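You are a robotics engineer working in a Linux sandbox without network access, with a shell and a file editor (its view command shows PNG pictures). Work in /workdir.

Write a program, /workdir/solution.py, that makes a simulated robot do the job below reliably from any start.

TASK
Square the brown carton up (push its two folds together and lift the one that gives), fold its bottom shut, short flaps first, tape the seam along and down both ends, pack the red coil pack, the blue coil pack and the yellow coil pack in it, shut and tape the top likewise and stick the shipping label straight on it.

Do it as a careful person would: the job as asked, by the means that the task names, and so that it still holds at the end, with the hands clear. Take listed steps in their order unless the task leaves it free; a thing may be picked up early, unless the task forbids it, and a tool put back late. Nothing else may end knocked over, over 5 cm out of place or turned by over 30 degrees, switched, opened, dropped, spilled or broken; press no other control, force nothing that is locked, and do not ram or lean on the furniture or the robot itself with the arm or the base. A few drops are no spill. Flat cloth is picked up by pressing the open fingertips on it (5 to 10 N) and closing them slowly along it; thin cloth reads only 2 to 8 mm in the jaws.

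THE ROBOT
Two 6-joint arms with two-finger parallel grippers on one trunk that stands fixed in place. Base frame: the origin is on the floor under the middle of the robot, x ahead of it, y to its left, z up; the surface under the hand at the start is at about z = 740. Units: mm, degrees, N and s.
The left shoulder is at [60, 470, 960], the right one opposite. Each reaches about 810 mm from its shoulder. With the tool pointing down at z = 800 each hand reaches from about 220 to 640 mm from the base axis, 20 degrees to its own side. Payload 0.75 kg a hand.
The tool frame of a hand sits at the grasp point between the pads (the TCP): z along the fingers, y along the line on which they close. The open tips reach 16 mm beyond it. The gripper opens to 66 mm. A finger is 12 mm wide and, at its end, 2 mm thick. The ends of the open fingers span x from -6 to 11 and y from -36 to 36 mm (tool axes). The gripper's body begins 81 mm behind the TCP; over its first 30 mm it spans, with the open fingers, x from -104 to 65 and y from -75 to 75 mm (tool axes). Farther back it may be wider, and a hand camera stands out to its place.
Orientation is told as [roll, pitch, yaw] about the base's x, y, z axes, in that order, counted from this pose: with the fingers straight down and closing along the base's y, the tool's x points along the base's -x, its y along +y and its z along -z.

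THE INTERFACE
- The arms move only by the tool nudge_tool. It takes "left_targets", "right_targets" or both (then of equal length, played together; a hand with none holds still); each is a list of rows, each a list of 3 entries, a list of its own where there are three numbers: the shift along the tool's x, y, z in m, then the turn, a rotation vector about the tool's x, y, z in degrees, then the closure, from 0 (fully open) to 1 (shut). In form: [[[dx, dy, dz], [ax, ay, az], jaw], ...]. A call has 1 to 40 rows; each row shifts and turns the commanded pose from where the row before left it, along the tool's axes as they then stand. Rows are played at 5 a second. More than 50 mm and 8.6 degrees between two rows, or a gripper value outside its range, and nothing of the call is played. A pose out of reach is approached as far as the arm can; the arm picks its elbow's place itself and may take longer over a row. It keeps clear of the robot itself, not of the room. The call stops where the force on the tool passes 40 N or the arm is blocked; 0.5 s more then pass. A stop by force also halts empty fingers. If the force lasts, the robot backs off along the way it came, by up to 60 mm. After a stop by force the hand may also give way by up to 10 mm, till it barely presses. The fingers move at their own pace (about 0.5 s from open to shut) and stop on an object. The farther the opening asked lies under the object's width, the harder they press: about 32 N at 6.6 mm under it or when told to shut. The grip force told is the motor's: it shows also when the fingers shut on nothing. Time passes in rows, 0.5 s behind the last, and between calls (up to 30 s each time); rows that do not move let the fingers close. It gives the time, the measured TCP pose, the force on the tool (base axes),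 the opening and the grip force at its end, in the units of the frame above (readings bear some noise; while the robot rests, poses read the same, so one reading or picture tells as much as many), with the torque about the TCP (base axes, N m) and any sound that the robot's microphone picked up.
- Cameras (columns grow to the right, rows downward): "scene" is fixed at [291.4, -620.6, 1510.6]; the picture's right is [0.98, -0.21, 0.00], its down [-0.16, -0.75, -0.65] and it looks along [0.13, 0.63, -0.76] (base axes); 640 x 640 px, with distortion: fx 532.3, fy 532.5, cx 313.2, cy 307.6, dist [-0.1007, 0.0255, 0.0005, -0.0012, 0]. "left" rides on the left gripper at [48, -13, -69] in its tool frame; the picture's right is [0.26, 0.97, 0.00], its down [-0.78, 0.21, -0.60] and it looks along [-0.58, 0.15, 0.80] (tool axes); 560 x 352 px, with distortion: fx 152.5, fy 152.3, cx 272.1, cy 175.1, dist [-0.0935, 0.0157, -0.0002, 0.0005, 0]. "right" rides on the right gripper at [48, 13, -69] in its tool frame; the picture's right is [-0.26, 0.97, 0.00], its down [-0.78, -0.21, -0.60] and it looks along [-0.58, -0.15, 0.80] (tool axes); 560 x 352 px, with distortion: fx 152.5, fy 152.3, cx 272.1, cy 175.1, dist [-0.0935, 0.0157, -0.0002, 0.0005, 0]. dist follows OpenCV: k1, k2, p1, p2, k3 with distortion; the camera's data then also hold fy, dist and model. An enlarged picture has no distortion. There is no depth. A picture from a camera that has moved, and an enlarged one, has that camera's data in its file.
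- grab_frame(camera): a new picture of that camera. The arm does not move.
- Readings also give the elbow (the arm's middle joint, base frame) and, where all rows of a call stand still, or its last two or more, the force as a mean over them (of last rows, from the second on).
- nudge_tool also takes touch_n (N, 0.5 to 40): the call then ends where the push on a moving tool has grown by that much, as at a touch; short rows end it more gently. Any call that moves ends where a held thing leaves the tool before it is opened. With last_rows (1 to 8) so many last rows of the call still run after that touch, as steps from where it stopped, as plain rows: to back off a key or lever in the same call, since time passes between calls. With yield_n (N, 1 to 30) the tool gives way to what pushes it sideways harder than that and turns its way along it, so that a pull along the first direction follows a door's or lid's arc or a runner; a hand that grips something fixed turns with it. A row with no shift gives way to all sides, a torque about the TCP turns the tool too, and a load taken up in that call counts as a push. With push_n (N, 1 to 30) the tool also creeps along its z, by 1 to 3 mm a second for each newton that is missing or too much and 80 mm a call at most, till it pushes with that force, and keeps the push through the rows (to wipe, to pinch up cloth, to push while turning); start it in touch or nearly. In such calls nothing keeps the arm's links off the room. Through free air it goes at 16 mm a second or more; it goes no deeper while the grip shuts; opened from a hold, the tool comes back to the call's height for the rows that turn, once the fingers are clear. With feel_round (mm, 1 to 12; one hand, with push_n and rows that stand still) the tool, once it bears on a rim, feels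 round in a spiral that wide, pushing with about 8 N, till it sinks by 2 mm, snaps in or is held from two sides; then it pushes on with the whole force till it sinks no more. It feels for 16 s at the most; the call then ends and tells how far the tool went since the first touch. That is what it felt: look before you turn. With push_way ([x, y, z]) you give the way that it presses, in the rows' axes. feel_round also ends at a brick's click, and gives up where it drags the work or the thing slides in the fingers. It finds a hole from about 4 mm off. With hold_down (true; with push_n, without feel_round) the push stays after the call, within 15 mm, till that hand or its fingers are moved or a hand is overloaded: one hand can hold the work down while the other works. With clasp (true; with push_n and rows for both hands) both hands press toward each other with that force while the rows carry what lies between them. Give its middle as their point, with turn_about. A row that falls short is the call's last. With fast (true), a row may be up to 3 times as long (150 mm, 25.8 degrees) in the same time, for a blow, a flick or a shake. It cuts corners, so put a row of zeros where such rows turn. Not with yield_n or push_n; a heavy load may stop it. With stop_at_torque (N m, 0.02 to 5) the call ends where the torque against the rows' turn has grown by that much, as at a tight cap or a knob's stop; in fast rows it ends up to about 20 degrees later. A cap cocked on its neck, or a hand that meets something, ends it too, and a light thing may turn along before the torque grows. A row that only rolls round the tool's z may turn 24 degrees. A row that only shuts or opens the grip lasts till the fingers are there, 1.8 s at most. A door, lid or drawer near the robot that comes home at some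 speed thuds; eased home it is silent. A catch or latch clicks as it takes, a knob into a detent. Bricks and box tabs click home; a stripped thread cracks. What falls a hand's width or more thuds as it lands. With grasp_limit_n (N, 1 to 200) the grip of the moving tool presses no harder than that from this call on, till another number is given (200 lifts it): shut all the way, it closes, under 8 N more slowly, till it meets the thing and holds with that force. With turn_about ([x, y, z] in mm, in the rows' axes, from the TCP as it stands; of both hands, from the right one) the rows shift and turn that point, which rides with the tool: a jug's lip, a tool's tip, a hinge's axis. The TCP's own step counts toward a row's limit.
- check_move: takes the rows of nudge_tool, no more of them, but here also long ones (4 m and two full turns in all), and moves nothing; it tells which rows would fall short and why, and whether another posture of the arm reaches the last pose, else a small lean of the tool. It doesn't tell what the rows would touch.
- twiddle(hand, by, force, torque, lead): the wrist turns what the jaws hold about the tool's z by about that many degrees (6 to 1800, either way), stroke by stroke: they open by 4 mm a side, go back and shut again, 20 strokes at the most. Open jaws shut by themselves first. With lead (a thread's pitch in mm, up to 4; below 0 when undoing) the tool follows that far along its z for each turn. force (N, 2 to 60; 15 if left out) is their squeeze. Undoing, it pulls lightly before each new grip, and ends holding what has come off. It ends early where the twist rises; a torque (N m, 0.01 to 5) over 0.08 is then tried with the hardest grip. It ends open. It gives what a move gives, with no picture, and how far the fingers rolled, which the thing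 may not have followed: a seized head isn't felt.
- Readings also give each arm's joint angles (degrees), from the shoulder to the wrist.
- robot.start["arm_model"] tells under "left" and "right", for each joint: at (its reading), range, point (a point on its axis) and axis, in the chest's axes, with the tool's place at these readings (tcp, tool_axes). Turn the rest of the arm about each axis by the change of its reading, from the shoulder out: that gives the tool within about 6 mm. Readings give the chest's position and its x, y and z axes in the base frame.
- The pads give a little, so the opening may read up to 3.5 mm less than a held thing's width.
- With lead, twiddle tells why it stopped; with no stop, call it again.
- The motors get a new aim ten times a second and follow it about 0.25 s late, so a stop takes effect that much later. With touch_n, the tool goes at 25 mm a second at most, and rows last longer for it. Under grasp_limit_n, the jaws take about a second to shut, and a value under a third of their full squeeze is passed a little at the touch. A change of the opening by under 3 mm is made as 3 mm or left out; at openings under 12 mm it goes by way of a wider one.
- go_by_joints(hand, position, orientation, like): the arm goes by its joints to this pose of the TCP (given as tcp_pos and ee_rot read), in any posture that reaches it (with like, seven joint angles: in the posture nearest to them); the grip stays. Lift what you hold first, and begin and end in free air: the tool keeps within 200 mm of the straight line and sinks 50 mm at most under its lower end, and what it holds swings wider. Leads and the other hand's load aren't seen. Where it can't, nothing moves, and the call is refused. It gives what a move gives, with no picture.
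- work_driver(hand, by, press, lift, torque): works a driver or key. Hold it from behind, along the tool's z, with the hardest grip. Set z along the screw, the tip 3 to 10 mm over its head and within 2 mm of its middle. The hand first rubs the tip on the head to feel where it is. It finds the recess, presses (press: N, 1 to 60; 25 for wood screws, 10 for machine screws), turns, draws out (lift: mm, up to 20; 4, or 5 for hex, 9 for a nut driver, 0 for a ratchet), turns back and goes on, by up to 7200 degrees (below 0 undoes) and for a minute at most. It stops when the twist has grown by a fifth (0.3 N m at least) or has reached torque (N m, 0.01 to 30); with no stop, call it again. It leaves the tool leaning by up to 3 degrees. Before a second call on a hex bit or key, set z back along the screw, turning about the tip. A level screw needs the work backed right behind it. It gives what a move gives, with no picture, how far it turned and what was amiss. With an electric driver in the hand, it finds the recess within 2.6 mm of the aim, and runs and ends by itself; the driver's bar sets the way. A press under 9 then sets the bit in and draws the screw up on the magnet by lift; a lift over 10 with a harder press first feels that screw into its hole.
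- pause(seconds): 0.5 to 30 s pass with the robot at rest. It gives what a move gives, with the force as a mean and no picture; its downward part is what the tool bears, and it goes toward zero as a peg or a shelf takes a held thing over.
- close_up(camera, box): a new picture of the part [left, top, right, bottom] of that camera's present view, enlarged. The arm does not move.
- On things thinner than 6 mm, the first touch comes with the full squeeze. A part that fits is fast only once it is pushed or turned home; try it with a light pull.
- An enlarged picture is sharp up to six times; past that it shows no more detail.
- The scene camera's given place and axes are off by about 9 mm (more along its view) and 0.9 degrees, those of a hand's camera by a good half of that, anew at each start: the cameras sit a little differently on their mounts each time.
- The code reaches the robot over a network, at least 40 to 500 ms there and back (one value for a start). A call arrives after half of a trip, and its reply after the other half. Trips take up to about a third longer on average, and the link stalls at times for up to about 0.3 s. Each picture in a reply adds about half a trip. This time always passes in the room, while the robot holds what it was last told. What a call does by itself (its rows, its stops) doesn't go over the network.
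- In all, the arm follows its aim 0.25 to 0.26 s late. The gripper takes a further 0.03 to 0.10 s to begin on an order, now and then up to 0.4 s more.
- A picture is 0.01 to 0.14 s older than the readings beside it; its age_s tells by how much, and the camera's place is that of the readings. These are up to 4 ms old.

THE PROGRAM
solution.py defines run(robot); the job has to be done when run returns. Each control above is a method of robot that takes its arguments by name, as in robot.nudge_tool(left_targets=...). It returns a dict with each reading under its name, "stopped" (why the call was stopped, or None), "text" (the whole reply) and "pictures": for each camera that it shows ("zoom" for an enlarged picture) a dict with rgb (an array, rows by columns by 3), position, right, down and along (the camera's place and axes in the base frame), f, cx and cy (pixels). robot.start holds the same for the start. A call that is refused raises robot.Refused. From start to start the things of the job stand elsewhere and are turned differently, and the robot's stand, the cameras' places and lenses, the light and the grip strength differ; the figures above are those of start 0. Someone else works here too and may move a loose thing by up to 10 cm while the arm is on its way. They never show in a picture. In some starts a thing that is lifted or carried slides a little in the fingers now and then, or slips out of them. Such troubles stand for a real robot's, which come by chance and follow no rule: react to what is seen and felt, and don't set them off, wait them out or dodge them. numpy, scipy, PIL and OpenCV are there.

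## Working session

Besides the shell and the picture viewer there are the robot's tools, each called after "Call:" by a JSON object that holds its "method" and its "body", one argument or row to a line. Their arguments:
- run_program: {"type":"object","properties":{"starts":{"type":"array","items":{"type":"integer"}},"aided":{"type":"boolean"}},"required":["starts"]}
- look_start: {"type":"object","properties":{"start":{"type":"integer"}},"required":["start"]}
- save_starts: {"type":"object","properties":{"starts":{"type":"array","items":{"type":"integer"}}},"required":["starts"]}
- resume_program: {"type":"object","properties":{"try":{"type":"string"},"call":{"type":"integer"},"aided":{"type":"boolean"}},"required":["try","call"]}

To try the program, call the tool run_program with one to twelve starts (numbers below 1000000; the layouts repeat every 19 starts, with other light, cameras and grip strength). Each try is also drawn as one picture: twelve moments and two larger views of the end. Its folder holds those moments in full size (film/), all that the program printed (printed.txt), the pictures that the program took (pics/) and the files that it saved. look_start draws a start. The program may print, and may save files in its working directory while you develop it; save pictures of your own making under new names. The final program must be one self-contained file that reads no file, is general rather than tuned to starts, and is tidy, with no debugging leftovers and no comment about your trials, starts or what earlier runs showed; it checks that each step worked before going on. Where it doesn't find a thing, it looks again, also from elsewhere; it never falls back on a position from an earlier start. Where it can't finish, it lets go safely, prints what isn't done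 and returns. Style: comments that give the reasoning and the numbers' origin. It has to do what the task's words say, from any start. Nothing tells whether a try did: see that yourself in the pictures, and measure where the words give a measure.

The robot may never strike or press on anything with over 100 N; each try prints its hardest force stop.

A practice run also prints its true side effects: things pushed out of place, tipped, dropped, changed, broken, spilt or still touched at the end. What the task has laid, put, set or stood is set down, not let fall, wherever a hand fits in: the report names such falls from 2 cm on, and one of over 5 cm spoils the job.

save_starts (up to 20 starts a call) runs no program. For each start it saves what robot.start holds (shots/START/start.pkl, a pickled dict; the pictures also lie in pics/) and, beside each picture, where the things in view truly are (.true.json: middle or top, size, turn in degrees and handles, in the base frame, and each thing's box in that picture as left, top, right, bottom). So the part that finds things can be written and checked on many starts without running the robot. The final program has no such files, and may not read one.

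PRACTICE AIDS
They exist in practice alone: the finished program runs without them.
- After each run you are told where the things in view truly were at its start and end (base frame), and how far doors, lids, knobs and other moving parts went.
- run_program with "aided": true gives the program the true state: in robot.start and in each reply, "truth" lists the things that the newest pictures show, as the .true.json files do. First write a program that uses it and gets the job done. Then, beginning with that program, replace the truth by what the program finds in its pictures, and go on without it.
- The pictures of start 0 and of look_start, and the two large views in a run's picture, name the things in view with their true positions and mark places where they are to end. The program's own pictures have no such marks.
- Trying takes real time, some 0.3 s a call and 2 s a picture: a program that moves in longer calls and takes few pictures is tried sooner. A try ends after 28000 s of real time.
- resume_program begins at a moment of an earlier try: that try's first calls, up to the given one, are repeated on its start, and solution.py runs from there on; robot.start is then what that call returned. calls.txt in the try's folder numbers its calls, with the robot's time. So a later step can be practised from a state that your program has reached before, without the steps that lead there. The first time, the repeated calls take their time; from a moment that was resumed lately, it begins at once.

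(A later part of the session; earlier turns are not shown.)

```bash
cd /workdir && ls && wc -l parts/*.py
```

```text
__pycache__
build.sh
dry.py
film.sh
job.py
last.sh
parts
pics
runs
shots
solution.py
src
start0
tmp
tools.py
  140 parts/10_geometry.py
  128 parts/20_arm.py
  125 parts/30_shapes.py
  260 parts/40_seeing.py
  111 parts/50_room.py
  271 parts/60_motion.py
  297 parts/70_poses.py
  299 parts/80_job.py
 1631 total
```

```bash
cd /workdir && cat parts/00*.py parts/10*.py parts/20*.py parts/30*.py
```

```text
"""Build a flat carton up, pack three coil packs in it, tape it shut and label it.

Units are mm, degrees, N and s, in the robot's base frame. The file runs from the general to the
particular: geometry, the arms' kinematics, the shapes of the things, seeing, keeping clear of
things, moving, the hands' poses for each step, and the job itself.
"""
import itertools
import math
from collections import namedtuple
from dataclasses import dataclass, replace
from functools import partial

import cv2
import numpy as np
from scipy import ndimage
from scipy.sparse.csgraph import dijkstra
from scipy.spatial.transform import Rotation


class Trouble(Exception):
    """A step did not go as meant; it may be tried again."""


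# ---------------------------------------------------------------------------------- geometry

X, Y, Z = np.eye(3)
TABLE = 740.0


def vec(*values):
    return np.array(values, float)


def unit(v):
    return v / np.linalg.norm(v, axis=-1, keepdims=True)


def sin(deg):
    return np.sin(np.radians(deg))


def cos(deg):
    return np.cos(np.radians(deg))


def heading(deg):
    return vec(cos(deg), sin(deg), 0)


def bearing(v):
    return math.degrees(math.atan2(v[1], v[0]))


def wrapped(deg, period=360):
    return (deg + period / 2) % period - period / 2


def leftward(v):
    """The level direction a quarter turn to the left of v."""
    return vec(-v[1], v[0], 0)


def at_height(p, z):
    return vec(p[0], p[1], z)


def columns(*axes):
    return np.stack(axes, -1)


def turned(rotation_vector):
    return Rotation.from_rotvec(np.radians(rotation_vector)).as_matrix()


def turn_of(R):
    return np.degrees(Rotation.from_matrix(R).as_rotvec())


def about(axis, deg):
    """Rotation matrices about coordinate axis 0, 1 or 2, for any array of angles."""
    i, j = (axis + 1) % 3, (axis + 2) % 3
    R = np.zeros(np.shape(deg) + (3, 3))
    R[..., axis, axis] = 1
    R[..., i, i] = R[..., j, j] = cos(deg)
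    R[..., j, i] = sin(deg)
    R[..., i, j] = -R[..., j, i]
    return R


def tool_frame(z, x):
    """Tool axes with the fingers along z and the camera side as near to x as may be."""
    z = unit(z)
    x = unit(x - z * (z @ x))
    return columns(x, vec(z[1] * x[2] - z[2] * x[1], z[2] * x[0] - z[0] * x[2], z[0] * x[1] - z[1] * x[0]), z)


class Boxes:
    """A shape as a union of turned boxes, each given as (centre, axes, size)."""

    def __init__(self, boxes=()):
        self.boxes = list(boxes)
        self.centres = np.array([b[0] for b in self.boxes], float).reshape(-1, 3)
        self.axes = np.array([b[1] for b in self.boxes], float).reshape(-1, 3, 3)
        self.halves = np.array([b[2] for b in self.boxes], float).reshape(-1, 3) / 2

    def __add__(self, other):
        return Boxes(self.boxes + other.boxes)

    def placed(self, p, R):
        return Boxes((p + R @ c, R @ A, size) for c, A, size in self.boxes)

    def distance(self, points):
        """Signed distance of points from the shape."""
        nearest = np.full(points.shape[:-1], np.inf)
        for centre, axes, half in zip(self.centres, self.axes, self.halves):
            out = np.abs((points - centre) @ axes) - half
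            nearest = np.minimum(nearest, np.sqrt((np.maximum(out, 0) ** 2).sum(-1)) + np.minimum(out.max(-1), 0))
        return nearest

    def miss(self, origins, directions):
        """By how much each line misses the shape: 0 on its outline, below 0 within it.

        A line and a box can be parted only along the line's cross product with an edge of the box.
        """
        d = directions @ self.axes
        moment = np.abs(np.cross((origins - self.centres[:, None]) @ self.axes, d))
        d, half = np.abs(d), self.halves[:, None]
        j, k = [1, 2, 0], [2, 0, 1]
        gaps = (moment - half[..., j] * d[..., k] - half[..., k] * d[..., j]) / (np.hypot(d[..., j], d[..., k]) + 1e-9)
        return gaps.max(2).min(0)

    def samples(self, spacing):
        """Points spread through the shape."""
        points = []
        for centre, axes, half in zip(self.centres, self.axes, self.halves):
            ticks = [np.linspace(-h, h, 2 * n + 1)[1::2] for h in half for n in [math.ceil(2 * h / spacing)]]
            points.append(centre + np.array(list(itertools.product(*ticks))) @ axes.T)
        return np.concatenate(points)


# -------------------------------------------------------------------------------- kinematics

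HANDS = ('left', 'right')
SIDE = {'left': -1, 'right': 1}
# Link lengths and joint ranges as robot.start['arm_model'] gives them. The elbow sits 11.25 degrees
# off the upper arm's line. The model's third joint is a dummy and is left out.
SHOULDER = {'left': vec(60, 470, 960), 'right': vec(60, -470, 960)}
UPPER_ARM, FOREARM, HAND, ELBOW_OFFSET = 305.9, 300.0, 199.7, 11.25
JOINT_RANGE = vec([-175, -104, 2, -175, -105, -175], [175, 70, 178, 175, 126, 175])
FINGERS_DOWN = np.diag([-1.0, 1.0, -1.0])      # the tool's axes at roll = pitch = yaw = 0
OPEN = 66.0
FINGERTIP = vec(2.5, 0, 16)                    # the middle between the fingers' ends, in tool axes

# A pose of the tool; `opening` None keeps the fingers as they are.
Pose = namedtuple('Pose', 'p R opening', defaults=[None])
Chain = namedtuple('Chain', 'p R elbow wrist axes')


def tip_pose(tip, R, opening=None):
    return Pose(tip - R @ FINGERTIP, R, opening)


def shifted(pose, by):
    return pose._replace(p=pose.p + by)


def between(a, b, t):
    return Pose(a.p + (b.p - a.p) * t, a.R @ turned(turn_of(a.R.T @ b.R) * t), b.opening)


def forward(hand, q):
    """Tool pose, elbow, wrist and joint axes for any array of postures."""
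    side = SIDE[hand]
    base = about(2, side * q[..., 0])
    elbow = SHOULDER[hand] + (base @ about(1, q[..., 1] + ELBOW_OFFSET))[..., 2] * UPPER_ARM
    fore = base @ about(1, q[..., 1] + q[..., 2])
    wrist = elbow + fore[..., 2] * FOREARM
    rolled = fore @ about(2, side * q[..., 3])
    R = rolled @ about(1, q[..., 4]) @ about(2, side * q[..., 5])
    axes = [side * base[..., 2], base[..., 1], base[..., 1], side * fore[..., 2], rolled[..., 1], side * R[..., 2]]
    return Chain(wrist + R[..., 2] * HAND, R, elbow, wrist, np.stack(axes, -2))


def inverse(hand, p, R):
    """Both elbow-up postures (wrist bent one way or the other) for any array of poses.

    A pose out of reach gives the stretched arm; `room_in_joints` tells.
    """
    side = SIDE[hand]
    w = p - R[..., 2] * HAND - SHOULDER[hand]
    span = np.linalg.norm(w, axis=-1)
    swing = np.degrees(np.arctan2(w[..., 1], w[..., 0]))
    slope = np.degrees(np.arctan2(np.hypot(w[..., 0], w[..., 1]), w[..., 2]))
    upper, lower = (np.degrees(np.arccos(np.clip((a * a + span * span - b * b) / (2 * a * span), -1, 1)))
                    for a, b in ((UPPER_ARM, FOREARM), (FOREARM, UPPER_ARM)))
    M = np.swapaxes(about(2, swing) @ about(1, slope + lower), -1, -2) @ R
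    postures = []
    for way in (1, -1):
        roll = np.degrees(np.arctan2(way * M[..., 1, 2], way * M[..., 0, 2]))
        bend = way * np.degrees(np.arccos(np.clip(M[..., 2, 2], -1, 1)))
        twist = np.degrees(np.arctan2(way * M[..., 2, 1], -way * M[..., 2, 0]))
        postures.append(np.stack([side * swing, slope - upper - ELBOW_OFFSET, upper + lower + ELBOW_OFFSET,
                                  side * roll, bend, side * twist], -1))
    return np.stack(postures)


def nearest_posture(hand, p, R, near):
    postures = inverse(hand, p, R)
    return postures[np.abs(postures - near).sum(-1).argmin()]


def true_pose(hand, joints, errors):
    """Where the tool is when the joints read so. `errors` are the six joints' zeros, then the shift
    and the turn of the whole arm on its stand."""
    p, R = forward(hand, joints + errors[:6])[:2]
    stand = turned(errors[9:])
    return Pose(SHOULDER[hand] + errors[6:9] + stand @ (p - SHOULDER[hand]), stand @ R)


def joints_for(hand, posture, errors):
    """What the joints read when the tool is where a flawless arm in this posture would have it."""
    p, R = forward(hand, posture)[:2]
    back = turned(-errors[9:])
    return nearest_posture(hand, SHOULDER[hand] + back @ (p - SHOULDER[hand] - errors[6:9]), back @ R, posture) - errors[:6]


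def room_in_joints(q):
    """Degrees to the nearest joint limit. An elbow within 30 degrees of straight counts as one:
    there the joints' friction reads as so much force that the robot stops itself."""
    return np.minimum(np.minimum(q - JOINT_RANGE[0], JOINT_RANGE[1] - q).min(-1), q[..., 2] - ELBOW_OFFSET - 30)


def joint_torques(hand, chain, point, force):
    """N m that the joints must give for the arm to exert `force` at `point`."""
    pivots = np.array([SHOULDER[hand]] * 2 + [chain.elbow] + [chain.wrist] * 3)
    return (chain.axes * np.cross((point - pivots) / 1000, force)).sum(1)


def own_weight_torques(hand, chain):
    """N m that carry the arm itself: three links of about 0.8 kg each."""
    links = ((2, SHOULDER[hand] + (chain.elbow - SHOULDER[hand]) * 0.7, 7.8),
             (3, chain.elbow + (chain.wrist - chain.elbow) * 0.55, 7.4),
             (6, chain.wrist + chain.R @ vec(-8, 0, 85), 7.8))
    return sum(joint_torques(hand, chain, centre, Z * weight) * (np.arange(6) < joints)
               for joints, centre, weight in links)


def hand_balls(hand, opening):
    """Balls (x, y, z, radius in tool axes) that cover the hand: fingers, rail, motor, the camera
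    on its +x side and the bracket on its -x side."""
    balls = [(0, 0, -103, 25), (0, 0, -140, 38), (0, 0, -190, 42), (50, 13 * SIDE[hand], -75, 21), (30, 0, -105, 20),
             (-60, 0, -150, 22), (-90, 0, -113, 23), (-110, 0, -135, 26)]
    for side in (-1, 1):
        y = opening / 2
        balls += [(2.5, side * (y + 1), 8, 9), (2.5, side * (y + 4), -12, 11), (0, side * (y + 8), -38, 15),
                  (0, side * (y + 12), -66, 18), (0, side * 59, -97, 18), (0, side * 32, -105, 22)]
    return vec(*balls)


def arm_balls(hand, q, tool_balls):
    """Centres and radii of balls over the arm and whatever rides on the tool, for any array of postures."""
    chain = forward(hand, q)
    on_tool = chain.p[..., None, :] + tool_balls[:, :3] @ np.swapaxes(chain.R, -1, -2)
    along = np.linspace(0, 0.8, 5)[:, None]
    on_forearm = chain.elbow[..., None, :] * (1 - along) + chain.wrist[..., None, :] * along
    return np.concatenate([on_tool, on_forearm], -2), np.r_[tool_balls[:, 3], [42] * len(along)]


# -------------------------------------------------------------------------------- the things

# The carton's measures: hinge to hinge 220 x 150, board 4 thick and outside the hinges. The long
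# flaps hinge 50.5 from the middle, the short ones a board's thickness nearer; all are 76 long.
LENGTH, WIDTH, BOARD, FLAP = 220.0, 150.0, 4.0, 76.0
LONG_HINGE, SHORT_HINGE = 50.5, 46.5
END = LENGTH / 2 + BOARD                       # from the middle to an end wall's outer face
TOP = LONG_HINGE + BOARD / 2                   # ... and to the outer face of shut flaps
# Heights of the middle: lying on a long wall, standing on open flaps, standing on shut ones.
LYING, ON_FLAPS, UPRIGHT = TABLE + WIDTH / 2 + BOARD, TABLE + LONG_HINGE + FLAP, TABLE + TOP
SPREAD, SHUT = (0, 0, 0, 0), (90, 90, 90, 90)


@dataclass
class Carton:
    """The carton: `along` points from its left end to its right one, `across` away from the robot.

    `flaps` are the angles, inward from their walls' planes, of the left, right, near and far flap on
    top; `other_flaps` those underneath. A lying carton is the standing one tipped toward the robot.
    `wall` is the angle between the lower long wall and the end walls: 2 when flat, 90 when square.
    """
    x: float
    y: float
    yaw: float
    lying: bool = True
    wall: float = 90
    flaps: tuple = SPREAD
    other_flaps: tuple = SPREAD

    @property
    def centre(self):
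        if self.lying:
            return vec(self.x, self.y, TABLE + BOARD + WIDTH / 2 * sin(self.wall))
        return vec(self.x, self.y, UPRIGHT if self.other_flaps == SHUT else ON_FLAPS)

    @property
    def along(self):
        return heading(self.yaw)

    @property
    def across(self):
        return heading(self.yaw + 90)

    def point(self, along, across, up):
        return self.centre + self.along * along + self.across * across + Z * up

    def moved(self, x, y, yaw):
        return replace(self, x=x, y=y, yaw=yaw)

    def bulk(self):
        return self.shape()

    def shape(self):
        slant = heading(self.wall)
        walls = ((-X * LENGTH / 2, slant, leftward(slant), WIDTH, SHORT_HINGE),
                 (X * LENGTH / 2, slant, -leftward(slant), WIDTH, SHORT_HINGE),
                 (-slant * WIDTH / 2, X, -Y, LENGTH, LONG_HINGE),
                 (slant * WIDTH / 2, X, Y, LENGTH, LONG_HINGE))
        boxes = []
        for (inner, run, out, length, hinge), upper, lower in zip(walls, self.flaps, self.other_flaps):
            middle = inner + out * BOARD / 2
            boxes.append((middle, columns(run, out, Z), (length + BOARD * sin(self.wall), BOARD, 2 * hinge)))
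            for end, angle in ((Z, upper), (-Z, lower)):
                way, face = end * cos(angle) - out * sin(angle), out * cos(angle) + end * sin(angle)
                boxes.append((middle + end * hinge + way * FLAP / 2, columns(run, face, way), (length - 4, BOARD, FLAP)))
        return Boxes(boxes).placed(self.centre, about(2, self.yaw) @ about(0, 90 * self.lying))


def block(x, y, z, size):
    return Boxes([(vec(x, y, z), np.eye(3), size)])


def disc(x, y, z, radius, thickness):
    """Eight boxes turned about z make a 16-sided disc."""
    size = (2 * radius * 0.99, 2 * radius * 0.197, thickness)
    return Boxes((vec(x, y, z), about(2, 22.5 * i), size) for i in range(8))


@dataclass
class Thing:
    """A rigid thing on the table: `form` is the part that it is known by, `body` all that must not
    be hit, and `z` the height of its own origin."""
    form: Boxes
    body: Boxes
    z: float
    x: float = 0
    y: float = 0
    yaw: float = 0

    @property
    def centre(self):
        return vec(self.x, self.y, self.z)

    @property
    def axes(self):
        return about(2, self.yaw)

    def moved(self, x, y, yaw):
        return replace(self, x=x, y=y, yaw=yaw)

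    def shape(self):
        return self.form.placed(self.centre, self.axes)

    def bulk(self):
        return self.body.placed(self.centre, self.axes)


# The tape gun in its own axes: x from the handle to the nose, y toward the blade, z along the roll's axis.
GUN_HANDLE = block(-86.5, -17, 0, (128, 19, 31))
GUN_HUB = disc(36.5, 9.5, 25.5, 37.7, 2)
GUN_ROLL = disc(36.5, 9.5, 1, 55, 50)
ROLLER, ROLLER_RADIUS = vec(137.6, -46, 0), 14
GUN = Thing(GUN_HANDLE + GUN_HUB,
            GUN_HANDLE + GUN_ROLL + block(115, -30, 0, (75, 62, 56)) + block(20, -15, -27, (130, 70, 4)), TABLE + 29)

# Packs, tray and label have their x along a pack's or the label's length. The label overhangs its feeder by 30.
COLOURS = ('red', 'blue', 'yellow')
PACK_SIZE, STICKER_SIZE = (104, 54, 44), (88, 46, 0.6)
PACK = Thing(block(0, 0, 22, STICKER_SIZE), block(0, 0, 0, PACK_SIZE), TABLE + 26)
TRAY = Thing(*[block(0, 0, 0, (150, 270, 14))] * 2, TABLE + 7)
LABEL_LENGTH, LABEL_WIDTH = 114, 76
LABEL_SHEET = block(0, 0, 0, (LABEL_LENGTH, LABEL_WIDTH, 0.6))
LABEL = Thing(LABEL_SHEET, LABEL_SHEET + block(32, 0, -38, (122, 120, 74)), TABLE + 75)
PLATFORM = block(-110, 0, 417, (600, 1600, 832))
cat: 'parts/00*.py': No such file or directory
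```

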